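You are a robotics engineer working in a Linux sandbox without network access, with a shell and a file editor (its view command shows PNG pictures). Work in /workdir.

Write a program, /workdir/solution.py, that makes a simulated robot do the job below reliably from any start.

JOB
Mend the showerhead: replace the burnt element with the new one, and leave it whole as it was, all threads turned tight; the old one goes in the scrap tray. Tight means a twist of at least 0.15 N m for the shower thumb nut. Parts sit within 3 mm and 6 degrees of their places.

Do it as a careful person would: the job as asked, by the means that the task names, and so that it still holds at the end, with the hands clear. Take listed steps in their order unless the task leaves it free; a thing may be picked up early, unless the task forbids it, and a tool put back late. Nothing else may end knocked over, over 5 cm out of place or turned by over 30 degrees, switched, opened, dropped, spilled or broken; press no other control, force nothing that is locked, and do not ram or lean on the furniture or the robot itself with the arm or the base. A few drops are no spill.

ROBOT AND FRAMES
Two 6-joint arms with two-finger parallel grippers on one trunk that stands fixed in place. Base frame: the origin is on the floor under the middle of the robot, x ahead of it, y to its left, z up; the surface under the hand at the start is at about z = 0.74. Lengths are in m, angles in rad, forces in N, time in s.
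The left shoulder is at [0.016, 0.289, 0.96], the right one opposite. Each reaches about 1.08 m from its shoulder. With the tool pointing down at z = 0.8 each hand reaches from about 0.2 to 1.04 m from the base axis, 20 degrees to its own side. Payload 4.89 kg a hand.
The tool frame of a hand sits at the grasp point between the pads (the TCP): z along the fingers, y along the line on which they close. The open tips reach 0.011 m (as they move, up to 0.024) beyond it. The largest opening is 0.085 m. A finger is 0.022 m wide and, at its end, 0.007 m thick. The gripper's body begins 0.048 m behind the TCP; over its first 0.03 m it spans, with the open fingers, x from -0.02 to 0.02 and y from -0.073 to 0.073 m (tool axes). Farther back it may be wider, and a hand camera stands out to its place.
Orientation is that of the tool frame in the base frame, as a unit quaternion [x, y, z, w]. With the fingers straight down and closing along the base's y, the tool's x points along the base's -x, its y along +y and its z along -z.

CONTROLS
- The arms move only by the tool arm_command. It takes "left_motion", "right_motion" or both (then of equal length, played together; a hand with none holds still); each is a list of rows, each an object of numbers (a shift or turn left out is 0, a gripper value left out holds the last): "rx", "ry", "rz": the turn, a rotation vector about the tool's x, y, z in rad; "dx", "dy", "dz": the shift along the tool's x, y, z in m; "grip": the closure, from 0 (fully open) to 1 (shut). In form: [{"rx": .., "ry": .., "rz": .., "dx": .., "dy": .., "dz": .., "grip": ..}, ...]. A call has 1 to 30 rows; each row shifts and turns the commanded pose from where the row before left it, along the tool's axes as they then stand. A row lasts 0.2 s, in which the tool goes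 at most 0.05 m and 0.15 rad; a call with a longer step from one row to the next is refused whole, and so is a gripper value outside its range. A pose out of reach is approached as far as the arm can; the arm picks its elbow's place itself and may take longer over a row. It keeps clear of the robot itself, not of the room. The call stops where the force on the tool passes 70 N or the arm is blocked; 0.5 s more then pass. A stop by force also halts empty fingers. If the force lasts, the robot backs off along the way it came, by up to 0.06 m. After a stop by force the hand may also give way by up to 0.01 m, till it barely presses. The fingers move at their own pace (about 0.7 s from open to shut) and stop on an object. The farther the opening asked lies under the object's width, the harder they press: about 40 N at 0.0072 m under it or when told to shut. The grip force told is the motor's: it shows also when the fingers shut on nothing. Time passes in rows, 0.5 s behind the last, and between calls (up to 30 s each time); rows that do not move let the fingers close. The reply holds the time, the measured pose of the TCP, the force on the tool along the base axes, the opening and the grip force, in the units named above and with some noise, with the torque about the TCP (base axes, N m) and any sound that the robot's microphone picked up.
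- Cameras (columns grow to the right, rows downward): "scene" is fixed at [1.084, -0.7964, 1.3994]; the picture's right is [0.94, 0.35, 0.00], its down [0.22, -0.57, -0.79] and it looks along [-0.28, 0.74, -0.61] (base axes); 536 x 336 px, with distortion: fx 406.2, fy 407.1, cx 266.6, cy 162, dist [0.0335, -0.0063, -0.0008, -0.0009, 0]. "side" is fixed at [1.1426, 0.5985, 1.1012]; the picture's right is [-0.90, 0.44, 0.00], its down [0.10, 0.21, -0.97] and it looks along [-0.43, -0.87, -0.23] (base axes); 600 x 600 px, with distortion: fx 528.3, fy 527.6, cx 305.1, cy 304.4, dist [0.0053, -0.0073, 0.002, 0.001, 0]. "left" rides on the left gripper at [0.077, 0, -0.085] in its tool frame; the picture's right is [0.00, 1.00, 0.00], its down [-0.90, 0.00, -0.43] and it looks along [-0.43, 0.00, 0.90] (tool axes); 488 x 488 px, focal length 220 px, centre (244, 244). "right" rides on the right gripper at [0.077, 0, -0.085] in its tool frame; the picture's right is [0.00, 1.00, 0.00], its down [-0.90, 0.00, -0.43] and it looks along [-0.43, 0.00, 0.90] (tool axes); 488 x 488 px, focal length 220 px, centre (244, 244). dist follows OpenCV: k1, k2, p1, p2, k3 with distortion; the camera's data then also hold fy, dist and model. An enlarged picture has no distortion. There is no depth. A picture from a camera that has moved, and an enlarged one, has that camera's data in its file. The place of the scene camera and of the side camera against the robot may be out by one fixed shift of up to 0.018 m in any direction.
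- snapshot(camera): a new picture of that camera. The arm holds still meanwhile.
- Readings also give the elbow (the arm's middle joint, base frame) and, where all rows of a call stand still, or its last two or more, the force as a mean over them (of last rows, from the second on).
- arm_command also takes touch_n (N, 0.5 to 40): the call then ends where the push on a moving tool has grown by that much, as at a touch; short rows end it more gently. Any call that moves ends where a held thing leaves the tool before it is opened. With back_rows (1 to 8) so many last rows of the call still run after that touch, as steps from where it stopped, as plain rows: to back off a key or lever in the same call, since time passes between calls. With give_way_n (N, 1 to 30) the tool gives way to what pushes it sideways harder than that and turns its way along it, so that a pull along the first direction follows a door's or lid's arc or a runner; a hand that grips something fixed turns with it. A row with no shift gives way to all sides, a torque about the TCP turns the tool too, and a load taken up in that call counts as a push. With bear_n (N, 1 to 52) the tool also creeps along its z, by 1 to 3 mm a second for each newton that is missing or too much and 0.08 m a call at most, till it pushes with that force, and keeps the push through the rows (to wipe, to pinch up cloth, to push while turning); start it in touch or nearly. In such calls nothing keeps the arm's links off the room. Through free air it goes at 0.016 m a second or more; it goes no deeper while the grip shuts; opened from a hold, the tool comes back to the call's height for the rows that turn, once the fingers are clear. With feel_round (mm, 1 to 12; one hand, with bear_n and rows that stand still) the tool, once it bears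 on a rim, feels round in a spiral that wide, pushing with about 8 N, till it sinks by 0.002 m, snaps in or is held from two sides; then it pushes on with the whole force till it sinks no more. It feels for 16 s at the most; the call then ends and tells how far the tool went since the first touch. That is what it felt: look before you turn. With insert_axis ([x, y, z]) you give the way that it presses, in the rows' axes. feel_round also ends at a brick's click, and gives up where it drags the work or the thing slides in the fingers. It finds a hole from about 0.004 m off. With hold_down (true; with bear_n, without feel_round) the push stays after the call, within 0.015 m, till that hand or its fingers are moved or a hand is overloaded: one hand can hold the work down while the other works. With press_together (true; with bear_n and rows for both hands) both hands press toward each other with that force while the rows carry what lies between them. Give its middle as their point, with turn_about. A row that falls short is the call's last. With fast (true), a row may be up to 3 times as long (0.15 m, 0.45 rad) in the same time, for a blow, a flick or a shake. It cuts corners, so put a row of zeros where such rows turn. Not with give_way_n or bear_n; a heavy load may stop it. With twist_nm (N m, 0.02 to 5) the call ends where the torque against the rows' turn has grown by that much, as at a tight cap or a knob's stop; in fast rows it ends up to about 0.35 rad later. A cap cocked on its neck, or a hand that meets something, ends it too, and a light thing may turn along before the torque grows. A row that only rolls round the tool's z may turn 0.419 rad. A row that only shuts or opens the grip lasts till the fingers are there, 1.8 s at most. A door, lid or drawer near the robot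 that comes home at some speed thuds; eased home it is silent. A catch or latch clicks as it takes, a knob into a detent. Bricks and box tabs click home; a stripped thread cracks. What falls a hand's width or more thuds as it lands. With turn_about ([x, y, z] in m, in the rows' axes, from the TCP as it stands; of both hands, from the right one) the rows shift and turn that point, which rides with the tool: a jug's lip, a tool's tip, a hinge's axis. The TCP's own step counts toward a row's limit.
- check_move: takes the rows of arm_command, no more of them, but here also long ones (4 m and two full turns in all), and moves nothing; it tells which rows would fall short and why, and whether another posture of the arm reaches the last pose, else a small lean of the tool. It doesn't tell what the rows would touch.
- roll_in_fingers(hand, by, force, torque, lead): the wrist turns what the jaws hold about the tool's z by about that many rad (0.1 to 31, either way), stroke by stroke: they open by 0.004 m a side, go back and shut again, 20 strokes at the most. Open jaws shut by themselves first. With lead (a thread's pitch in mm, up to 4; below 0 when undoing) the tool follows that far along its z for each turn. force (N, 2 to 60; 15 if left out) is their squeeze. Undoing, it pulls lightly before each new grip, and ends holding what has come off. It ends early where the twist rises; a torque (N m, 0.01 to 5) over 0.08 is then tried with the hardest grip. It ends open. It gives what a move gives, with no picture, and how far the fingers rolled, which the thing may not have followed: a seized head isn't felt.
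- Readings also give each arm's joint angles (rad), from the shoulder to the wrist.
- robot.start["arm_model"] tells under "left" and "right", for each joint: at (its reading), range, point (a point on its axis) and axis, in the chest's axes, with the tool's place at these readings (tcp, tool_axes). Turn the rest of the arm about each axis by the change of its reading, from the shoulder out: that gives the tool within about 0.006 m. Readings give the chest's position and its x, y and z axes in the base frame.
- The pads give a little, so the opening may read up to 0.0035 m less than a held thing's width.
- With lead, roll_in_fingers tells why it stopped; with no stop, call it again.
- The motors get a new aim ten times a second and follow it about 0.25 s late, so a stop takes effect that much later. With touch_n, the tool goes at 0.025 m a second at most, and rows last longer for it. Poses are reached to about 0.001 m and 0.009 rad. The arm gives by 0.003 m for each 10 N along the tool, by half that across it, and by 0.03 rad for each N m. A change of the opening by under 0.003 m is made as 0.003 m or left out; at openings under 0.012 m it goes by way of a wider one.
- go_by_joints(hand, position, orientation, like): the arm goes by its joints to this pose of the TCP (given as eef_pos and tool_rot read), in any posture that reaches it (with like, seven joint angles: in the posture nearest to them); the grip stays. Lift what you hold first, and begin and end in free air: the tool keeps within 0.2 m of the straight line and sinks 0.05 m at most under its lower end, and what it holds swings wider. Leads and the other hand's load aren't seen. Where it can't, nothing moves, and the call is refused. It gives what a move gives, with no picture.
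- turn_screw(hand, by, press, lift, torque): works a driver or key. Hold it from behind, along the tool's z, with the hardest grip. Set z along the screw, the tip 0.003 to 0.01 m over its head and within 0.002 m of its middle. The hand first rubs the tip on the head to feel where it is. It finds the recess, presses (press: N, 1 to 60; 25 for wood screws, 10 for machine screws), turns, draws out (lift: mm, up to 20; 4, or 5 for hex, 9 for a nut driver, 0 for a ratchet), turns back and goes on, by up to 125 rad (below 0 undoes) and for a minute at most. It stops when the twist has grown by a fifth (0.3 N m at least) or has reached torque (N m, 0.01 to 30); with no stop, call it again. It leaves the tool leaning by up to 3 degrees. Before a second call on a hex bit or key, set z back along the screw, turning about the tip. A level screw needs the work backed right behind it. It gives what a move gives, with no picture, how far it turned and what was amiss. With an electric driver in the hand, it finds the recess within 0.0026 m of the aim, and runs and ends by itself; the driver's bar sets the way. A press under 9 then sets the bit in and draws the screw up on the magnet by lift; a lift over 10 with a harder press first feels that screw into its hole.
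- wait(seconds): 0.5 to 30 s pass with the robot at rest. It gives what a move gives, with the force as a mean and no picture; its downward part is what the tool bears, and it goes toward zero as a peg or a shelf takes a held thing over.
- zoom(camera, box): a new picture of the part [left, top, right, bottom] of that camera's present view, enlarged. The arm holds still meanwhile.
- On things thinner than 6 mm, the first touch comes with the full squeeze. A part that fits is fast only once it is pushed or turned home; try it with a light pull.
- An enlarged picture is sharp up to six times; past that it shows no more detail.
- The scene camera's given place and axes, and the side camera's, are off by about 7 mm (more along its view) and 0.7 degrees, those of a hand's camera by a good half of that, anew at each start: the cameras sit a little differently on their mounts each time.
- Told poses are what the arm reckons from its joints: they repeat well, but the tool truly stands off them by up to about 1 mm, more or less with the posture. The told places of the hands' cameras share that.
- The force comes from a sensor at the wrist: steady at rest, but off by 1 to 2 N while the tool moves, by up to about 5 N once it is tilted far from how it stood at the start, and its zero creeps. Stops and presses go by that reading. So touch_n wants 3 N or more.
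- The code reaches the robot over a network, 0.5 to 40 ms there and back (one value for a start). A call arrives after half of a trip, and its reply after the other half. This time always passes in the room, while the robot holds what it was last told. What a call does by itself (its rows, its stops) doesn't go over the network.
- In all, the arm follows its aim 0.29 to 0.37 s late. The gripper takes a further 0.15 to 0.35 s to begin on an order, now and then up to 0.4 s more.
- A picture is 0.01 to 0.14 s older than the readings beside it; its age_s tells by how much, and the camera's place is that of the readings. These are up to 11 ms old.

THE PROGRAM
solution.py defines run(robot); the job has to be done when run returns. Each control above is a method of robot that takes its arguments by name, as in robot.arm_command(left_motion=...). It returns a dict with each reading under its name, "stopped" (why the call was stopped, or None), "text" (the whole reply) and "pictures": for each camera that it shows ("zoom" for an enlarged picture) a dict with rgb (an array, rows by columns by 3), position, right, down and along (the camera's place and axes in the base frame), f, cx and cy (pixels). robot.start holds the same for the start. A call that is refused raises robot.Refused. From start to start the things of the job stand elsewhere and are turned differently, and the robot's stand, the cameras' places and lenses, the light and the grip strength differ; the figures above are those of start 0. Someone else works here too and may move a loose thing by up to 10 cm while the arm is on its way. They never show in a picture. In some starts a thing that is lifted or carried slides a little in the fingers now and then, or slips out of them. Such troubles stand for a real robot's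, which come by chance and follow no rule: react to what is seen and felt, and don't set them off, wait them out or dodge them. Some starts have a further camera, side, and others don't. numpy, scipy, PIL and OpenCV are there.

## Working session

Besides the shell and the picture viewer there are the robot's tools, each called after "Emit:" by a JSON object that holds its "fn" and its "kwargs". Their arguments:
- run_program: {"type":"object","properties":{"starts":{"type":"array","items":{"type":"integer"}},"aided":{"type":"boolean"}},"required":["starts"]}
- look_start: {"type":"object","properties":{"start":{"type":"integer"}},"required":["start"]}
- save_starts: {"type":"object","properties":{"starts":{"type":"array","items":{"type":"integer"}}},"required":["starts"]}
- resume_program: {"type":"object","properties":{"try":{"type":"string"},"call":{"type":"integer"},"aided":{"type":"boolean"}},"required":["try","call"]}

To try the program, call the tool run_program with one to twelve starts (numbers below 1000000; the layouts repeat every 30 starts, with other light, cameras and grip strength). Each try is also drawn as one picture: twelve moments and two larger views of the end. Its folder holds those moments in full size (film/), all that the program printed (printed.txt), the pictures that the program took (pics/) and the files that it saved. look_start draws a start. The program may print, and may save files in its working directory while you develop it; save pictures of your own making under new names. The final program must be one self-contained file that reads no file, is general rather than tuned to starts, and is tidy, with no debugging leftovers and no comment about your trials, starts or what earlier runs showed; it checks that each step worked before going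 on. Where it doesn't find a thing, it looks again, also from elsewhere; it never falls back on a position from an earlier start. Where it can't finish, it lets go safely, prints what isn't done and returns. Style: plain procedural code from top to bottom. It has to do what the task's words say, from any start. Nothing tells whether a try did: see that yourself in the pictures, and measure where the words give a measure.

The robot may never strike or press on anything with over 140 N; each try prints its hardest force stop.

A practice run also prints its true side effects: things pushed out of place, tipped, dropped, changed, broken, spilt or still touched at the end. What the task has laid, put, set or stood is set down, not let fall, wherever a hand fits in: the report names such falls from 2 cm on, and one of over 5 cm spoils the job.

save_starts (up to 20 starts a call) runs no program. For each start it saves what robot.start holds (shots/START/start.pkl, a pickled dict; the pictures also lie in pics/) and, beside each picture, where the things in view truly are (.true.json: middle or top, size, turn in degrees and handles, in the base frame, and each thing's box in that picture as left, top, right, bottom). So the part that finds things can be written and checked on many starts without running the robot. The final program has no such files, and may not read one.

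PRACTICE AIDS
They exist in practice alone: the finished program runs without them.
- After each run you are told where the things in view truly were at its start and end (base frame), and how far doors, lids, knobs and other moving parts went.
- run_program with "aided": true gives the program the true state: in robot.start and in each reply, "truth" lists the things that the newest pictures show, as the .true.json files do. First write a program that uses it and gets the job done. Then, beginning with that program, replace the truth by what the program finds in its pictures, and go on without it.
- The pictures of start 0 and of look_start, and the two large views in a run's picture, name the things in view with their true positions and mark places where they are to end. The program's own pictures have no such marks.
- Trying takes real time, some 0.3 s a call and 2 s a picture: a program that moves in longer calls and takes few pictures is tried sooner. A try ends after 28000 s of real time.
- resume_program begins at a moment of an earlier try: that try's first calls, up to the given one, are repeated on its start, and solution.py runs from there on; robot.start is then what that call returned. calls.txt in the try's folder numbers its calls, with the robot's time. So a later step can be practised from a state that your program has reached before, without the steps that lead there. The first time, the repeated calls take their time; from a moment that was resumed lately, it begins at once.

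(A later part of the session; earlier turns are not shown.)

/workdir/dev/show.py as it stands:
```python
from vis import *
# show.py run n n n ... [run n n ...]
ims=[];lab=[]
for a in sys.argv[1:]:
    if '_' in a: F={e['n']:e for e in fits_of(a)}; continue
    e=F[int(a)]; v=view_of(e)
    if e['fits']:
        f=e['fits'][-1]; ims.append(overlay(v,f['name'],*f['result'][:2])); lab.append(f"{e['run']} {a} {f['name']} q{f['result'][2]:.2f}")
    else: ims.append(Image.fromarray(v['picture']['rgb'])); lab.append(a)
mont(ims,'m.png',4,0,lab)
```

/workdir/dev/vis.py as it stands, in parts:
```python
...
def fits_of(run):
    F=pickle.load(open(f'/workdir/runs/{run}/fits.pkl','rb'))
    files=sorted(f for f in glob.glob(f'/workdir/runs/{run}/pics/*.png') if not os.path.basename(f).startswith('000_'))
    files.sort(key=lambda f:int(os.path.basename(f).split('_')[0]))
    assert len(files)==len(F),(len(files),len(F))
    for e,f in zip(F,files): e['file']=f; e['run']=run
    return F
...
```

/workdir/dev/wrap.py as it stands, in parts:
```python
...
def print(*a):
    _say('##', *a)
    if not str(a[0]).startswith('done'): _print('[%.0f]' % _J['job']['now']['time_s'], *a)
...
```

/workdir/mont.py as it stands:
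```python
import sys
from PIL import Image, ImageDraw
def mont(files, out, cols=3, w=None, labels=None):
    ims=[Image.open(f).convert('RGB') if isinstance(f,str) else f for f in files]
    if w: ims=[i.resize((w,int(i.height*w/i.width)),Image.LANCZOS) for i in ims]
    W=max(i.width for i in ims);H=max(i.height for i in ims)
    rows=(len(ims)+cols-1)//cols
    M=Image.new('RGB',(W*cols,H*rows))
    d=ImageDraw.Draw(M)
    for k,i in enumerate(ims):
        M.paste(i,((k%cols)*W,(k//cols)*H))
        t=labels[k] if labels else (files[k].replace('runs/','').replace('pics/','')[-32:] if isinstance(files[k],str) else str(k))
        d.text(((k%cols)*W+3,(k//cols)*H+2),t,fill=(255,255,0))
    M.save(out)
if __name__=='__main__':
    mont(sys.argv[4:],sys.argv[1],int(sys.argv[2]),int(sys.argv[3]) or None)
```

```bash
cd /workdir; for s in 31 33 35 41 44 45 46; do echo "== $s"; grep -n -B4 -A3 "## trouble" runs/020_start$s/log.txt | grep -v "was not found" | cut -c1-200 | head -20; done
```

```text
== 31
106- 163.3 c105 arm 1 r [ 880.4 -189.3  871.8] [-89.9   0. ] F [ 0.3  0.  -0.1] Mz 0.0 gap 0.0464 f 0.0
107- 164.5 c106 arm 3 touch_n r [ 880.1 -189.4  858.4] [-89.9   0. ] F [-0.2  0.3  0.5] Mz 0.01 gap 0.0464 f 0.0
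108- 166.4 c107 arm 1 r [ 880.1 -189.5  858.4] [-89.9   0. ] F [-0.4  0.2  0.6] Mz 0.01 gap 0.026 f 38.8
109- 168.3 c108 arm 7 r [ 880.3 -189.4  946.1] [-89.8   0. ] F [-0.1  0.3 -0.2] Mz -0.02 gap 0.0 f 28.1 stopped in row 7 (right hand): the held thing left the tool; the commanded pose is now the measu
110: 168.3 ## trouble: the rose is not between the fingers
111- 169.9 c109 arm 1 r [ 880.3 -189.5  945.7] [-89.8   0. ] F [-0.1  0.2 -0.1] Mz 0.0 gap 0.0449 f 0.0
112- 172.9 c110 arm 12 r [ 760.6 -149.9 1157. ] [0.3 0.2] F [-0.2  0.2 -0.3] Mz -0.02 gap 0.0449 f 0.0
113- 173.7 c111 go_ 0 r [ 760.2 -150.2 1157.9] [0.1 0.2] F [ 0.6  0.2 -0.5] Mz -0.01 gap 0.0449 f 0.1
--
132- 203.7 c134 arm 12 r [ 851.2 -162.7  903.3] [-90.2  -0.2] F [ 0.3  0.4 -0.3] Mz 0.0 gap 0.0449 f 0.0
133- 204.5 c135 go_ 0 r [ 851.2 -162.6  903.3] [-90.   -0.2] F [-0.1  0.4  0. ] Mz 0.01 gap 0.0449 f 0.0
134- 204.5 c136   fit body q 0.20 [ 881.  -187.4  747.7] moved [ 30.  -24.5   0. ] yaw 51.2 tilt 0.0  t 0.4
135- 204.5 c137   fit rose q 0.35 [ 881.5 -190.4  781.7] moved [ 30.6 -27.5  -0. ] yaw 22.2 tilt 0.0 err [-1.5 -1.4  2.7] yaw 113 tilt 4 t 0.1
137- 208.0 c138 arm 12 r [ 760.  -150.5 1156.7] [ 0.1 -0. ] F [-0.1  0.  -0.4] Mz -0.02 gap 0.0449 f 0.1
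138- 208.8 c139 go_ 0 r [ 759.8 -149.8 1158.1] [-0.  0.] F [ 0.3  0.4 -0.4] Mz -0.02 gap 0.0449 f 0.0
139- 212.0 c141 arm 12 r [ 880.2 -189.7  904.4] [-90.   -0.2] F [-0.5  0.9  0.1] Mz -0.01 gap 0.0449 f 0.1
--
157- 237.1 c162 arm 12 r [ 850.8 -163.4  903.4] [-90.   -0.2] F [0.1 0.5 0.3] Mz -0.01 gap 0.0449 f 0.1
158- 237.9 c163 go_ 0 r [ 850.7 -163.1  903.1] [-89.8  -0.2] F [ 0.1  0.3 -0.5] Mz -0.01 gap 0.0449 f 0.3
159- 237.9 c164   fit body q 0.23 [ 880.4 -187.5  747.7] moved [ 29.4 -24.7   0. ] yaw 54.8 tilt 0.0  t 0.4
== 33
301- 428.5 c297 go_ 0 r [ 866.7 -195.7  947.8] [-90.    0.2] F [-0.7 -0.1 -0.9] Mz -0.01 gap 0.0276 f 40.5
302- 428.5 c298   fit rose q 0.66 [ 866.4 -195.3  871.8] moved [ 0. -0. -0.] yaw 10.7 tilt 0.1 err [-0.6 -0.3 -0.2] yaw 101 tilt 0 t 0.1
303- 434.8 c299 arm 30 touch_n r [ 866.8 -196.3  873.9] [-90.    0.2] F [-0.9 -0.7  0.7] Mz -0.01 gap 0.0276 f 41.0 stopped in row 28 (right hand): the force on the tool changed by as much as was aske
304- 435.9 c300 arm 7 touch_n r [ 866.5 -196.3  873.9] [-90.2   0. ] F [-0.7 -0.1  0.9] Mz -0.01 gap 0.0276 f 40.9 stopped in row 3 (right hand): the force on the tool changed by as much as was asked;
305: 435.9 ## trouble: the rose does not go onto the rod
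306- 437.0 c301 arm 2 r [ 866.5 -195.9  946.8] [-90.1   0. ] F [-1.   0.3 -1.2] Mz -0.02 gap 0.0276 f 40.5
307- 438.6 c302 arm 5 r [ 808.4 -376.4  947.4] [-90.2   0. ] F [-0.8  0.7 -0.6] Mz -0.03 gap 0.0276 f 41.0
308- 439.5 c303 go_ 0 r [ 808.6 -376.3  947.2] [-90.2   0. ] F [-0.8  0.6 -0.5] Mz -0.02 gap 0.0276 f 40.4
--
318- 450.3 c313 arm 2 r [ 808.8 -375.8  837.6] [-90.1   0. ] F [-0.6  0.6 -0.2] Mz -0.01 gap 0.0465 f 0.0
319- 451.6 c314 arm 3 touch_n r [ 808.7 -375.9  824.1] [-90.1   0. ] F [-0.1  0.6  0.1] Mz -0.01 gap 0.0465 f 0.1
320- 453.1 c315 arm 1 r [ 808.7 -375.9  824.3] [-90.1   0. ] F [-0.1  0.8  0.4] Mz -0.01 gap 0.0273 f 40.3
321- 454.5 c316 arm 9 r [ 808.5 -375.8  886.8] [-90.2   0. ] F [-0.9  0.2 -0.4] Mz -0.03 gap 0.0 f 29.6 stopped in row 5 (right hand): the held thing left the tool; the commanded pose is now the measu
322: 454.5 ## trouble: the rose is not between the fingers
323- 455.9 c317 arm 1 r [ 808.6 -375.8  886.9] [-90.1   0. ] F [-0.6  0.1 -0.5] Mz -0.02 gap 0.0456 f 0.0
324- 456.8 c318 arm 1 r [ 808.5 -375.8  902.5] [-90.1   0. ] F [-1.   0.8 -0.4] Mz -0.03 gap 0.0456 f 0.1
325- 458.5 c319 arm 5 r [ 866.5 -196.4  903.1] [-90.1  -0.2] F [-1.1  0.9 -0.1] Mz -0.03 gap 0.0456 f 0.0
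== 35
320- 443.3 c315 arm 4 touch_n r [ 892.4 -561.5  773.6] [-89.8  -0.1] F [0.2 0.5 0.3] Mz 0.0 gap 0.0485 f 0.1
321- 444.7 c316 arm 1 r [ 892.4 -561.5  773.6] [-89.8  -0.1] F [0.1 0.5 0.1] Mz -0.01 gap 0.0293 f 39.9
322- 447.2 c317 arm 9 r [ 892.4 -561.6  902.6] [-89.8   0. ] F [-0.1  0.  -0.5] Mz -0.04 gap 0.0293 f 39.5
323- 448.8 c318 arm 7 r [ 813.1 -383.8  903.6] [-89.8  -0.1] F [ 1.1  0.3 -0.7] Mz -0.01 gap 0.0 f 32.8 heard: thud stopped in row 6 (right hand): the held thing left the tool; the commanded pose is n
324: 448.8 ## trouble: the nut is not between the fingers
325- 450.2 c319 arm 1 r [ 813.2 -383.5  903.7] [-89.8  -0.1] F [ 0.6  0.5 -0.2] Mz 0.0 gap 0.0445 f 0.0
326- 451.7 c320 arm 4 r [ 787.2 -259.3  901.9] [-89.8  -0.2] F [0.6 0.2 0.5] Mz -0.01 gap 0.0445 f 0.0
327- 452.6 c321 go_ 0 r [ 786.7 -259.3  902.3] [-89.8  -0.1] F [0.5 0.4 0.1] Mz -0.03 gap 0.0445 f 0.1
--
353- 492.8 c350   fit nut q 0.10 [904.7 130.6 747.8] moved [-34.3  25.7  -0. ] yaw 1.5 tilt 0.0 err [209.7 500.6   3.8] yaw 149 tilt 90 t 0.4
354- 495.1 c351 arm 6 r [ 896.1 -160.8  903.2] [-89.8   0.2] F [ 0.3  0.4 -0.4] Mz -0.02 gap 0.0445 f 0.0
355- 496.0 c352 go_ 0 r [ 896.2 -160.9  903. ] [-89.8   0.1] F [0.1 0.7 0. ] Mz -0.02 gap 0.0445 f 0.0
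356- 496.0 c353   fit nut q 0.08 [ 966.8 -173.4  747.8] moved [ 14.2 -30.4  -0. ] yaw 0.9 tilt 0.0 err [271.8 196.6   3.8] yaw 149 tilt 90 t 0.4
358- 498.0 c354 arm 4 r [ 786.7 -259.7  902.9] [-89.8   0.1] F [ 0.2  0.4 -0.4] Mz -0.02 gap 0.0445 f 0.0
359- 498.8 c355 go_ 0 r [ 786.7 -259.7  903. ] [-89.8   0.1] F [ 0.4  0.6 -0.5] Mz -0.01 gap 0.0445 f 0.1
360- 498.8 c356   fit rose q 0.97 [ 787.  -259.9  781.8] moved [ 0.3  0.1 -0. ] yaw -18.2 tilt 0.0 err [ 1.   0.1 -0.2] yaw 117 tilt 0 t 0.0
--
385- 540.5 c384   fit nut q 0.11 [910.6 130.8 747.8] moved [-26.7  26.1  -0. ] yaw 0.5 tilt 0.0 err [215.6 500.8   3.8] yaw 149 tilt 90 t 0.3
386- 542.6 c385 arm 6 r [ 896.4 -162.8  903.6] [-89.8   0.3] F [ 0.3  0.9 -0.5] Mz -0.02 gap 0.0445 f 0.1
387- 543.5 c386 go_ 0 r [ 896.3 -162.6  903.2] [-89.8   0.2] F [ 0.5  0.9 -0.4] Mz -0.03 gap 0.0445 f 0.0
== 41
194- 292.5 c194 go_ 0 r [ 786.  -302.9  902.1] [133.   0.] F [ 0.3 -0.2  0.3] Mz 0.0 gap 0.0409 f 0.1
195- 293.8 c195 arm 3 r [ 786.9 -302.6  806.8] [133.   0.] F [0.6 0.  0.1] Mz 0.0 gap 0.0409 f 0.1
196- 295.3 c196 arm 4 touch_n r [ 786.7 -302.7  787.4] [133.   0.] F [-0.1  0.   0. ] Mz 0.0 gap 0.0409 f 0.0
197- 296.8 c197 arm 1 r [ 786.7 -302.7  787.3] [133.   0.] F [0.1 0.1 0.5] Mz 0.0 gap 0.0 f 22.9
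198: 296.8 ## trouble: the new element is not between the fingers
199- 298.3 c198 arm 1 r [ 786.7 -302.6  787.3] [133.   0.] F [ 0.1 -0.1  0.1] Mz 0.0 gap 0.0449 f 0.2
200- 299.6 c199 arm 3 r [ 786.3 -302.5  901.8] [133.   0.] F [0.3 0.  0.1] Mz -0.02 gap 0.0449 f 0.0
201- 302.2 c200 arm 10 r [ 786.4 -302.4  902.1] [-89.8   0. ] F [ 0.   0.4 -0.3] Mz 0.0 gap 0.0449 f 0.2
--
328- 470.2 c324 arm 1 r [ 836.8 -149.4  902. ] [-89.8  -0. ] F [ 0.2  0.  -0.1] Mz -0.01 gap 0.0416 f 0.0
329- 471.1 c325 go_ 0 r [ 837.  -149.4  902.1] [-89.8  -0. ] F [0.1 0.  0. ] Mz -0.02 gap 0.0416 f 0.0
330- 471.1 c326   fit rose q 0.93 [ 836.6 -149.5  781.4] moved [-0.1  0.1 -0. ] yaw 5.2 tilt 0.0 err [-0.4  0.5 -0.6] yaw 95 tilt 0 t 0.1
331- 471.1 c327   fit washer q 0.41 [ 835.5 -146.8  845.4] moved [-1.1  2.8 -0. ] yaw -1.9 tilt 0.0 err [-1.5  3.2  1.4] yaw 97 tilt 38 t 0.1
332: 471.1 ## trouble: the washer is not seen on its seat
333- 472.2 c328 go_ 0 r [ 837.  -149.4  902.1] [-89.8  -0. ] F [ 0.1 -0.1 -0.3] Mz -0.02 gap 0.0416 f 0.0
334- 472.2 c329   fit rose q 0.92 [ 836.6 -149.5  781.4] moved [ 0.  0. -0.] yaw 5.2 tilt 0.0 err [-0.4  0.5 -0.6] yaw 95 tilt 0 t 0.1
335- 472.2 c330   fit washer q 0.42 [ 835.8 -146.4  845.4] moved [-0.8  3.1 -0. ] yaw -0.6 tilt 0.0 err [-1.2  3.6  1.4] yaw 97 tilt 38 t 0.1
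--
347- 494.2 c344 go_ 0 r [ 700.1   -0.2 1156.9] [ 0.  -0.2] F [-0.1  0.   0. ] Mz -0.02 gap 0.0416 f 0.2
348- 497.8 c346 arm 12 r [834.3 -62.1 902.6] [-90.2   0.2] F [0.2 0.1 0.7] Mz 0.02 gap 0.0416 f 0.0
== 44
269- 391.7 c266 arm 2 r [ 768.2 -345.9  837.6] [-90.2  -0. ] F [ 0.4 -0.3  0.3] Mz -0.02 gap 0.0459 f 0.0
270- 393.0 c267 arm 3 touch_n r [ 768.3 -345.8  824.2] [-90.2  -0. ] F [ 0.2 -0.2  0.3] Mz -0.03 gap 0.0459 f 0.1
271- 394.9 c268 arm 1 r [ 768.3 -345.8  824.2] [-90.2  -0. ] F [ 0.4 -0.4  0.1] Mz -0.03 gap 0.0279 f 27.1
272- 397.4 c269 arm 9 r [ 768.1 -345.9  948.7] [-90.2  -0. ] F [ 0.3 -0.4 -0.1] Mz -0.04 gap 0.0 f 20.2 heard: thud stopped in row 9 (right hand): the held thing left the tool; the commanded pose is n
273: 397.4 ## trouble: the rose is not between the fingers
274- 398.9 c270 arm 1 r [ 768.1 -345.8  948.8] [-90.2  -0. ] F [ 0.4 -0.5 -0.2] Mz -0.04 gap 0.0456 f 0.1
275- 401.6 c271 arm 6 r [ 823.9 -159.8  902. ] [-90.2  -0. ] F [ 0.2 -0.6  0.4] Mz 0.0 gap 0.0456 f 0.1
276- 402.5 c272 go_ 0 r [ 823.6 -158.8  902.9] [-90.2  -0. ] F [ 0.3 -0.3 -0.5] Mz -0.01 gap 0.0456 f 0.1
== 45
220- 312.6 c219 arm 3 r [ 692.3 -173.2  809.7] [-89.8   0. ] F [0.6 0.8 0.4] Mz 0.0 gap 0.0749 f 0.0
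221- 314.1 c220 arm 4 touch_n r [ 692.6 -173.7  790.9] [-89.8   0. ] F [ 0.7 -0.5  0.3] Mz 0.0 gap 0.0749 f 0.1
222- 316.1 c221 arm 1 r [ 692.6 -173.6  791.7] [-89.8   0. ] F [0.9 0.2 0.4] Mz -0.01 gap 0.0563 f 41.4
223- 318.4 c222 arm 9 r [ 692.5 -173.3  902.6] [-89.8   0.2] F [0.4 0.  0.2] Mz -0.02 gap 0.0019 f 1.4 stopped in row 9 (right hand): the held thing left the tool; the commanded pose is now the measur
224: 318.4 ## trouble: the chamber is not between the fingers
225- 320.0 c223 arm 1 r [ 692.4 -173.5  902.6] [-89.8   0.2] F [ 0.8 -0.1  0.1] Mz -0.02 gap 0.0448 f 0.1
226- 321.6 c224 arm 5 r [ 830.5 -272.9  903.2] [-89.8   0.2] F [0.  0.2 0. ] Mz -0.01 gap 0.0448 f 0.1
227- 322.5 c225 go_ 0 r [ 830.5 -273.4  903.3] [-89.9   0.1] F [0.3 0.3 0.6] Mz -0.02 gap 0.0448 f 0.0
--
311- 421.8 c307 go_ 0 r [ 673.8 -496.1  902.9] [-89.9   0. ] F [1.3 0.5 0.6] Mz -0.01 gap 0.0408 f 0.1
312- 423.2 c308 arm 4 r [ 674.6 -496.1  779.3] [-89.9   0. ] F [ 0.4 -0.1  0.5] Mz 0.0 gap 0.0408 f 0.1
313- 424.3 c309 arm 2 touch_n r [ 674.6 -496.4  773.2] [-89.9   0. ] F [ 0.1 -0.3  1.1] Mz -0.01 gap 0.0408 f 0.0
314- 426.1 c310 arm 1 r [ 674.7 -496.4  773.1] [-89.9   0. ] F [ 0.7 -0.5  1.1] Mz 0.0 gap 0.0 f 28.1
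315: 426.1 ## trouble: the washer is not between the fingers
316- 427.6 c311 arm 1 r [ 674.7 -496.4  773.1] [-89.9   0. ] F [ 0.5 -0.1  1. ] Mz -0.01 gap 0.0451 f 0.0
317- 429.0 c312 arm 4 r [ 674.1 -496.1  902.5] [-89.9   0. ] F [ 0.4 -0.9  0.1] Mz -0.02 gap 0.0451 f 0.2
318- 429.8 c313 go_ 0 r [ 674.  -495.9  903. ] [-89.9   0. ] F [0.7 0.  0.6] Mz -0.02 gap 0.0451 f 0.0
== 46
233- 335.5 c232 arm 9 r [744.2 -90.4 915.9] [-90.2  -0.1] F [ 0.7  0.2 -0.9] Mz 0.0 gap 0.0565 f 27.5
234- 337.4 c233 arm 6 r [ 853.2 -301.2  915.7] [-90.2  -0.1] F [-0.2  0.8 -1. ] Mz 0.0 gap 0.0565 f 26.8
235- 338.2 c234 go_ 0 r [ 853.1 -301.   915.7] [-90.2  -0.1] F [ 0.4  0.8 -0.8] Mz 0.01 gap 0.0565 f 27.3
236- 338.2 c235   fit chamber q 0.37 [ 853.4 -304.2  872.6] moved [ 0.2 -3.1 -0.1] yaw -0.2 tilt 0.3 err [ 0.4 -3.2 -4.4] yaw 40 tilt 1 t 0.1
237: 338.2 ## trouble: the chamber is not seen in the fingers as it was taken
238- 340.2 c236 arm 6 r [744.6 -90.3 916.2] [-90.2  -0.1] F [-0.2  0.2 -0.7] Mz 0.01 gap 0.0565 f 27.3
239- 341.0 c237 go_ 0 r [744.5 -90.3 916.1] [-90.2  -0.1] F [-0.1  0.1 -1.2] Mz 0.01 gap 0.0565 f 27.2
240- 342.3 c238 arm 3 r [744.7 -90.8 810.7] [-90.2  -0.1] F [-0.3  0.3 -0.6] Mz 0.0 gap 0.0565 f 27.2
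```

```bash
cd /workdir; sed -n 326,352p runs/020_start35/log.txt | grep fit | cut -c1-170; echo; sed -n 312,331p runs/020_start41/log.txt | cut -c1-190; echo; sed -n 280,304p runs/020_start33/log.txt | cut -c1-190
```

```text
 452.6 c322   fit rose q 0.96 [ 786.7 -260.   781.8] moved [-0.2 -0.2 -0. ] yaw -18.1 tilt 0.0 err [ 0.7  0.  -0.2] yaw 117 tilt 0 t 0.1
 452.6 c323   fit nut q 0.15 [ 785.4 -258.4  850.8] moved [-1.3  1.6 -0. ] yaw 9.4 tilt 0.0 err [ 90.4 111.6 106.8] yaw 149 tilt 90 t 0.3
 461.3 c329   fit nut q 0.22 [ 692.5 -373.8  747.8] moved [ 0.7  0.7 -0. ] yaw 3.3 tilt 0.0 err [-2.5 -3.8  3.8] yaw 149 tilt 90 t 0.3
 466.1 c332   fit nut q 0.23 [ 755.8 -203.5  747.8] moved [  4.9 -25.3   0. ] yaw -1.4 tilt 0.0 err [ 60.8 166.5   3.8] yaw 149 tilt 90 t 0.4
 474.9 c338   fit nut q 0.27 [ 694.  -374.4  747.8] moved [ 3.6 -2.  -0. ] yaw 0.5 tilt 0.0 err [-1.  -4.4  3.8] yaw 149 tilt 90 t 0.4
 478.2 c341   fit nut q 0.22 [ 756.3 -203.9  747.8] moved [ 11.7 -31.3   0. ] yaw -1.8 tilt 0.0 err [ 61.3 166.1   3.8] yaw 149 tilt 90 t 0.4
 487.0 c347   fit nut q 0.22 [ 692.5 -375.1  747.8] moved [-3.5  1.4 -0. ] yaw -4.1 tilt 0.0 err [-2.5 -5.1  3.8] yaw 149 tilt 90 t 0.4

 450.1 c308 go_ 0 r [ 712.5 -449.7  902.7] [-89.8   0. ] F [0.2 0.5 0. ] Mz 0.01 gap 0.0459 f 0.1
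 450.1 c309   fit washer q 0.87 [ 712.  -449.9  747.4] moved [-0.3 -0.  -0. ] yaw -7.7 tilt 0.0 err [ 0.   0.1 -0.6] yaw 96 tilt 0 t 0.2
 451.6 c310 arm 1 r [ 712.5 -449.7  902.7] [-89.8   0. ] F [0.4 0.4 0.1] Mz 0.0 gap 0.0409 f 0.0
 452.5 c311 go_ 0 r [ 712.5 -449.7  902.7] [-89.8   0. ] F [0.2 0.4 0.2] Mz 0.01 gap 0.0409 f 0.0
 454.0 c312 arm 4 r [ 712.  -449.7  777.9] [-89.8   0. ] F [0.3 0.2 0.4] Mz 0.01 gap 0.0409 f 0.1
 455.1 c313 arm 2 touch_n r [ 712.1 -449.7  772.5] [-89.8  -0. ] F [0.1 0.6 0.5] Mz 0.01 gap 0.0409 f 0.1
 456.6 c314 arm 1 r [ 712.1 -449.7  772.5] [-89.8  -0. ] F [0.  0.2 0.5] Mz 0.0 gap 0.0188 f 37.8
 459.1 c315 arm 9 r [ 711.7 -449.6  902. ] [-89.8  -0. ] F [-0.1  0.4 -0.1] Mz -0.01 gap 0.0188 f 37.1
 461.2 c316 arm 7 r [ 836.4 -212.4  901.9] [-89.8  -0. ] F [ 0.  -0.5  0.3] Mz 0.0 gap 0.0188 f 38.1
 462.1 c317 go_ 0 r [ 837.  -213.   902.2] [-89.8  -0. ] F [ 0.  -0.4  0.3] Mz -0.01 gap 0.0188 f 37.7
 462.1 c318   fit rose q 1.00 [ 836.8 -149.6  781.4] moved [-0.2  0.1  0. ] yaw 5.2 tilt 0.0 err [-0.2  0.4 -0.6] yaw 95 tilt 0 t 0.1
 463.2 c319 arm 2 r [ 837.  -149.6  902.5] [-89.8   0. ] F [ 0.3 -0.2  0.5] Mz -0.01 gap 0.0188 f 38.1
 464.1 c320 go_ 0 r [ 837.  -149.5  902.5] [-89.8  -0. ] F [ 0.2 -0.4  0.4] Mz -0.02 gap 0.0188 f 37.9
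 466.7 c321 arm 12 touch_n r [ 837.3 -149.3  879.7] [-89.8  -0. ] F [0.3 0.5 1.4] Mz 0.0 gap 0.0188 f 37.4 stopped in row 10 (right hand): the force on the tool changed by as much as was ask
 467.8 c322 arm 5 touch_n r [ 837.3 -149.3  879.7] [-89.8  -0. ] F [0.1 0.4 2. ] Mz 0.01 gap 0.0188 f 38.1 stopped in row 3 (right hand): the force on the tool changed by as much as was aske
 469.3 c323 arm 1 r [ 837.3 -149.3  879.7] [-89.8  -0. ] F [0.1 0.3 0.7] Mz 0.0 gap 0.0416 f 0.0
 470.2 c324 arm 1 r [ 836.8 -149.4  902. ] [-89.8  -0. ] F [ 0.2  0.  -0.1] Mz -0.01 gap 0.0416 f 0.0
 471.1 c325 go_ 0 r [ 837.  -149.4  902.1] [-89.8  -0. ] F [0.1 0.  0. ] Mz -0.02 gap 0.0416 f 0.0
 471.1 c326   fit rose q 0.93 [ 836.6 -149.5  781.4] moved [-0.1  0.1 -0. ] yaw 5.2 tilt 0.0 err [-0.4  0.5 -0.6] yaw 95 tilt 0 t 0.1
 471.1 c327   fit washer q 0.41 [ 835.5 -146.8  845.4] moved [-1.1  2.8 -0. ] yaw -1.9 tilt 0.0 err [-1.5  3.2  1.4] yaw 97 tilt 38 t 0.1

 398.6 c276 arm 3 r [ 866.5 -197.2  947.5] [-90.    0.2] F [-0.8  0.2 -1.1] Mz -0.02 gap 0.0276 f 40.7
 399.5 c277 go_ 0 r [ 866.5 -197.2  947.4] [-90.    0.2] F [-0.6  0.3 -1.1] Mz -0.02 gap 0.0276 f 40.4
 399.5 c278   fit rose q 0.68 [ 866.3 -197.   871.4] moved [-0.2 -0.   0. ] yaw 5.7 tilt 0.1 err [-0.7  0.  -0.6] yaw 96 tilt 0 t 0.1
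 405.7 c279 arm 30 touch_n r [ 867.5 -198.1  873.9] [-90.2   0.2] F [-1.3  0.4  0.9] Mz 0.01 gap 0.0276 f 40.3 stopped in row 28 (right hand): the force on the tool changed by as much as was
 406.9 c280 arm 7 touch_n r [ 867.5 -198.1  873.9] [-90.2   0.2] F [-1.1  0.6  1.2] Mz 0.01 gap 0.0276 f 40.4 stopped in row 3 (right hand): the force on the tool changed by as much as was a
 408.8 c281 arm 2 r [ 866.9 -196.7  947.1] [-90.    0.2] F [-0.3  0.3 -0.5] Mz -0.02 gap 0.0276 f 40.6
 410.1 c282 arm 3 r [ 867.1 -307.5  947.3] [-90.2   0.1] F [-0.6  0.6 -0.7] Mz -0.02 gap 0.0276 f 41.2
 411.0 c283 go_ 0 r [ 867.2 -307.2  947.8] [-90.    0.2] F [-0.5  1.2 -1. ] Mz -0.01 gap 0.0276 f 41.3
 411.0 c284   fit rose q 0.67 [ 866.9 -307.   871.9] moved [-0.  -0.   0.1] yaw 5.7 tilt 0.1 err [-0.1  0.  -0.1] yaw 96 tilt 0 t 0.1
 411.0 c285   fit body q 0.77 [ 866.6 -197.3  747.6] moved [-0.3 -0.1 -0. ] yaw -1.3 tilt 0.0  t 0.3
 413.5 c286 arm 3 r [ 867.4 -199.4  946.9] [-90.2   0.2] F [-0.4  0.4 -1.1] Mz -0.01 gap 0.0276 f 41.2
 415.3 c287 go_ 0 r [ 866.4 -198.8  948. ] [-90.    0.2] F [-0.6 -0.3 -0.9] Mz -0.01 gap 0.0276 f 40.5
 415.3 c288   fit rose q 0.67 [ 866.2 -198.5  872. ] moved [ 0.   0.1 -0.1] yaw 5.7 tilt 0.1 err [ 0.2 -0.5  0. ] yaw 96 tilt 0 t 0.1
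 421.5 c289 arm 30 touch_n r [ 866.5 -198.4  873.6] [-90.2   0.2] F [-0.9  0.1  0.5] Mz 0.0 gap 0.0276 f 40.3 stopped in row 28 (right hand): the force on the tool changed by as much as was 
 422.6 c290 arm 7 touch_n r [ 866.5 -198.4  873.6] [-90.2   0.2] F [-0.7  0.2  1.2] Mz -0.01 gap 0.0276 f 40.3 stopped in row 3 (right hand): the force on the tool changed by as much as was 
 423.7 c291 arm 2 r [ 866.7 -198.4  947.3] [-90.2   0.2] F [-1.  -0.3 -1.2] Mz -0.03 gap 0.0276 f 40.9
 425.0 c292 arm 3 r [ 866.  -307.4  947.6] [-90.2   0.1] F [-0.7  0.9 -0.4] Mz -0.02 gap 0.0276 f 41.1
 425.9 c293 go_ 0 r [ 866.2 -307.5  947.5] [-90.    0.2] F [-0.8  1.2 -0.7] Mz -0.02 gap 0.0276 f 41.1
 425.9 c294   fit rose q 0.68 [ 865.9 -307.1  871.5] moved [-0.   0.1 -0.1] yaw 10.7 tilt 0.1 err [-0.1 -0.1 -0.5] yaw 101 tilt 0 t 0.1
 425.9 c295   fit body q 0.72 [ 866.4 -196.9  747.6] moved [-0.2  0.3 -0. ] yaw -0.2 tilt 0.0  t 0.3
 427.6 c296 arm 3 r [ 866.7 -195.4  947.5] [-90.    0.2] F [-0.8  0.4 -0.7] Mz -0.02 gap 0.0276 f 41.3
 428.5 c297 go_ 0 r [ 866.7 -195.7  947.8] [-90.    0.2] F [-0.7 -0.1 -0.9] Mz -0.01 gap 0.0276 f 40.5
 428.5 c298   fit rose q 0.66 [ 866.4 -195.3  871.8] moved [ 0. -0. -0.] yaw 10.7 tilt 0.1 err [-0.6 -0.3 -0.2] yaw 101 tilt 0 t 0.1
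 434.8 c299 arm 30 touch_n r [ 866.8 -196.3  873.9] [-90.    0.2] F [-0.9 -0.7  0.7] Mz -0.01 gap 0.0276 f 41.0 stopped in row 28 (right hand): the force on the tool changed by as much as wa
 435.9 c300 arm 7 touch_n r [ 866.5 -196.3  873.9] [-90.2   0. ] F [-0.7 -0.1  0.9] Mz -0.01 gap 0.0276 f 40.9 stopped in row 3 (right hand): the force on the tool changed by as much as was 
```

```bash
cd /workdir; sed -n '262,279p;325,345p' runs/020_start33/log.txt | cut -c1-170; python3 - <<'E'
import sys; sys.path.insert(0,'dev')
from vis import *
for e in fits_of('020_start33'):
    if 262<e['n']<340:
        print(e['n'], {k[:12]:(t['centre'][:2],t['foot_top_z'],t['tilt']) for k,t in e['truth'].items() if k in('water spreader','heating chamber','spray rose')})
E
```

```text
 379.2 c259 arm 2 r [ 866.3 -196.5  902.6] [-90.    0.1] F [-0.2  0.5 -0.7] Mz -0.03 gap 0.0657 f 0.0
 380.0 c260 go_ 0 r [ 866.4 -196.5  902.4] [-90.    0.2] F [-0.5  0.7 -0.8] Mz -0.03 gap 0.0657 f 0.1
 380.0 c261   fit body q 0.80 [ 866.3 -197.2  747.6] moved [-0.3 -0.3  0. ] yaw -19.4 tilt 0.0  t 0.3
 380.0 c262   fit spreader q 0.93 [ 866.  -196.5  817.6] moved [-0.3  0.7  0. ] yaw 1.6 tilt 0.0 err [ 0.  -0.5 -0.4] yaw 96 tilt 0 t 0.1
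 380.0 ## done: fit the spreader
 382.2 c263 arm 5 r [ 807.9 -376.4  902.4] [-90.    0.2] F [0.3 0.5 0.2] Mz -0.02 gap 0.0657 f 0.1
 383.0 c264 go_ 0 r [ 808.  -376.3  902.5] [-90.2   0.2] F [ 0.3  0.4 -0.1] Mz -0.01 gap 0.0657 f 0.0
 383.0 c265   fit rose q 1.00 [ 808.2 -376.1  747.6] moved [ 0.3 -0.2  0. ] yaw 5.7 tilt 0.0 err [ 0.2 -0.1 -0.4] yaw 96 tilt 0 t 0.0
 384.4 c266 arm 1 r [ 808.  -376.3  902.4] [-90.    0.2] F [0.2 0.4 0. ] Mz -0.02 gap 0.0465 f 0.1
 385.2 c267 go_ 0 r [ 808.  -376.3  902.4] [-90.    0.2] F [0.2 0.4 0. ] Mz -0.01 gap 0.0465 f 0.1
 386.3 c268 arm 2 r [ 808.3 -376.2  837.7] [-90.    0.2] F [-1.1  0.3 -0.1] Mz 0.0 gap 0.0465 f 0.0
 387.6 c269 arm 3 touch_n r [ 808.4 -376.3  823.8] [-90.    0.2] F [-0.2  1.   0.3] Mz -0.01 gap 0.0465 f 0.0
 389.7 c270 arm 1 r [ 808.4 -376.3  823.8] [-90.2   0.2] F [-0.1  1.   0.2] Mz -0.01 gap 0.0276 f 40.4
 392.2 c271 arm 9 r [ 808.3 -376.   947.8] [-90.2   0.2] F [-0.9  0.6 -1.4] Mz -0.02 gap 0.0276 f 41.0
 394.3 c272 arm 3 r [ 866.7 -308.3  948.1] [-90.2   0.2] F [-0.2  1.1 -1.3] Mz -0.02 gap 0.0276 f 40.9
 396.1 c273 go_ 0 r [ 866.4 -306.9  947.9] [-90.2   0.2] F [-0.1  1.  -0.6] Mz -0.02 gap 0.0276 f 41.0
 396.1 c274   fit rose q 0.68 [ 866.4 -306.6  871.9] moved [-0.  -0.1  0.2] yaw 5.7 tilt 0.1 err [ 0.4 -0.6 -0.1] yaw 96 tilt 0 t 0.1
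 396.1 c275   fit body q 0.74 [ 866.8 -197.1  747.6] moved [ 0.5  0.1 -0. ] yaw -4.3 tilt 0.0  t 0.2
 458.5 c319 arm 5 r [ 866.5 -196.4  903.1] [-90.1  -0.2] F [-1.1  0.9 -0.1] Mz -0.03 gap 0.0456 f 0.0
 459.4 c320 go_ 0 r [ 866.5 -196.9  902.7] [-90.2   0. ] F [-0.6  0.3  0.3] Mz -0.02 gap 0.0456 f 0.0
 459.4 c321   fit body q 0.76 [ 866.7 -197.1  747.6] moved [ 0.3 -0.2  0. ] yaw 6.4 tilt 0.0  t 0.3
 459.4 c322   fit rose q 0.00 [ 866.7 -197.1  781.6] moved [0. 0. 0.] yaw 0.0 tilt 0.0 err [ 57.7 178.9  33.6] yaw 105 tilt 0 t 0.0
 462.9 c323 arm 12 r [ 760.2 -150.5 1156.9] [-0.2 -0.2] F [-0.4  0.7 -0.5] Mz -0.04 gap 0.0456 f 0.1
 463.8 c324 go_ 0 r [ 760.  -150.4 1157.1] [-0.3 -0.2] F [-0.6  0.6 -0.4] Mz -0.04 gap 0.0456 f 0.0
 467.3 c326 arm 12 r [ 803.5 -373.2  903.2] [-89.8   0.1] F [-0.7  0.9 -0.5] Mz -0.02 gap 0.0456 f 0.1
 468.1 c327 go_ 0 r [ 803.4 -373.2  903.1] [-89.7   0. ] F [-0.8  0.8 -0.7] Mz -0.02 gap 0.0456 f 0.1
 468.1 c328   fit rose q 0.97 [ 808.9 -375.8  747.6] moved [ 5.  -2.8 -0. ] yaw 14.8 tilt 0.0 err [-0.1  0.2 -0.4] yaw 105 tilt 0 t 0.2
 469.2 c329 arm 1 r [ 803.5 -373.2  903.1] [-89.7   0. ] F [-0.6  0.8 -0.6] Mz -0.02 gap 0.0456 f 0.0
 470.1 c330 go_ 0 r [ 809.  -375.6  902.6] [-89.7   0. ] F [-1.4  0.2 -0.3] Mz -0.02 gap 0.0456 f 0.0
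 471.2 c331 arm 2 r [ 809.4 -375.5  837.2] [-89.7   0. ] F [-0.6  0.9 -0.5] Mz -0.02 gap 0.0456 f 0.1
 472.5 c332 arm 3 touch_n r [ 809.2 -375.6  823.7] [-89.7   0. ] F [-0.4  0.3 -0.1] Mz -0.01 gap 0.0456 f 0.1
 474.4 c333 arm 1 r [ 809.2 -375.5  823.7] [-90.1  -0. ] F [-0.7  0.5  0. ] Mz -0.01 gap 0.0267 f 40.7
 476.8 c334 arm 9 r [ 808.9 -375.5  947.9] [-90.1  -0. ] F [ 0.1  1.1 -0.8] Mz -0.04 gap 0.0267 f 40.5
 479.0 c335 arm 3 r [ 866.6 -307.4  947.9] [-90.1  -0. ] F [-1.1  0.3 -0.5] Mz -0.02 gap 0.0267 f 40.6
 479.9 c336 go_ 0 r [ 866.5 -307.4  947.9] [-90.1  -0. ] F [-1.   0.1 -0.3] Mz -0.02 gap 0.0267 f 40.9
 479.9 c337   fit rose q 0.68 [ 866.4 -307.6  871.8] moved [ 0.1  0.1 -0. ] yaw 14.8 tilt 0.1 err [-0.6 -0.6 -0.2] yaw 105 tilt 0 t 0.1
 479.9 c338   fit body q 0.78 [ 866.5 -197.   747.6] moved [-0.2  0.2 -0. ] yaw -2.3 tilt 0.0  t 0.3
 481.6 c339 arm 3 r [ 866.1 -197.4  947.2] [-90.1  -0. ] F [-0.5  0.6 -0.6] Mz -0.01 gap 0.0267 f 41.0
 483.4 c340 go_ 0 r [ 866.8 -196.9  947.4] [-90.1  -0. ] F [-0.5  0.4 -1.1] Mz -0.01 gap 0.0267 f 40.4
265 {'heating cham': ([0.867, -0.196], [0.778, 0.818], 0), 'water spread': ([0.866, -0.196], [0.818, 0.826], 0), 'spray rose': ([0.808, -0.376], [0.748, 0.812], 0)}
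274 {'heating cham': ([0.867, -0.196], [0.778, 0.818], 0), 'water spread': ([0.866, -0.196], [0.818, 0.826], 0), 'spray rose': ([0.866, -0.306], [0.872, 0.936], 0)}
275 {'heating cham': ([0.867, -0.196], [0.778, 0.818], 0), 'water spread': ([0.866, -0.196], [0.818, 0.826], 0), 'spray rose': ([0.866, -0.306], [0.872, 0.936], 0)}
278 {'heating cham': ([0.867, -0.196], [0.778, 0.818], 0), 'water spread': ([0.866, -0.196], [0.818, 0.826], 0), 'spray rose': ([0.867, -0.197], [0.872, 0.936], 0)}
284 {'heating cham': ([0.867, -0.196], [0.778, 0.818], 0), 'water spread': ([0.866, -0.196], [0.818, 0.826], 0), 'spray rose': ([0.867, -0.307], [0.872, 0.936], 0)}
285 {'heating cham': ([0.867, -0.196], [0.778, 0.818], 0), 'water spread': ([0.866, -0.196], [0.818, 0.826], 0), 'spray rose': ([0.867, -0.307], [0.872, 0.936], 0)}
288 {'heating cham': ([0.867, -0.196], [0.778, 0.818], 0), 'water spread': ([0.866, -0.196], [0.818, 0.826], 0), 'spray rose': ([0.866, -0.198], [0.872, 0.936], 0)}
294 {'heating cham': ([0.867, -0.196], [0.778, 0.818], 0), 'water spread': ([0.866, -0.196], [0.818, 0.826], 0), 'spray rose': ([0.866, -0.307], [0.872, 0.936], 0)}
295 {'heating cham': ([0.867, -0.196], [0.778, 0.818], 0), 'water spread': ([0.866, -0.196], [0.818, 0.826], 0), 'spray rose': ([0.866, -0.307], [0.872, 0.936], 0)}
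298 {'heating cham': ([0.867, -0.196], [0.778, 0.818], 0), 'water spread': ([0.866, -0.196], [0.818, 0.826], 0), 'spray rose': ([0.867, -0.195], [0.872, 0.936], 0)}
310 {'heating cham': ([0.867, -0.196], [0.778, 0.818], 0), 'water spread': ([0.866, -0.196], [0.818, 0.826], 0), 'spray rose': ([0.809, -0.376], [0.748, 0.812], 0)}
321 {'heating cham': ([0.867, -0.196], [0.778, 0.818], 0), 'water spread': ([0.866, -0.196], [0.818, 0.826], 0), 'spray rose': ([0.809, -0.376], [0.748, 0.812], 0)}
322 {'heating cham': ([0.867, -0.196], [0.778, 0.818], 0), 'water spread': ([0.866, -0.196], [0.818, 0.826], 0), 'spray rose': ([0.809, -0.376], [0.748, 0.812], 0)}
325 {'heating cham': ([0.867, -0.196], [0.778, 0.818], 0), 'water spread': ([0.866, -0.196], [0.818, 0.826], 0), 'spray rose': ([0.809, -0.376], [0.748, 0.812], 0)}
328 {'heating cham': ([0.867, -0.196], [0.778, 0.818], 0), 'water spread': ([0.866, -0.196], [0.818, 0.826], 0), 'spray rose': ([0.809, -0.376], [0.748, 0.812], 0)}
337 {'heating cham': ([0.867, -0.196], [0.778, 0.818], 0), 'water spread': ([0.866, -0.196], [0.818, 0.826], 0), 'spray rose': ([0.867, -0.307], [0.872, 0.936], 0)}
338 {'heating cham': ([0.867, -0.196], [0.778, 0.818], 0), 'water spread': ([0.866, -0.196], [0.818, 0.826], 0), 'spray rose': ([0.867, -0.307], [0.872, 0.936], 0)}
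```

```bash
cd /workdir; export PYTHONPATH=$PYTHONPATH:/workdir:/workdir/dev; python3 dev/show.py 020_start35 329 338 020_start41 327 020_start31 137 020_start33 278 285 020_start46 235 020_start35 326
```

```text
(no output)
```

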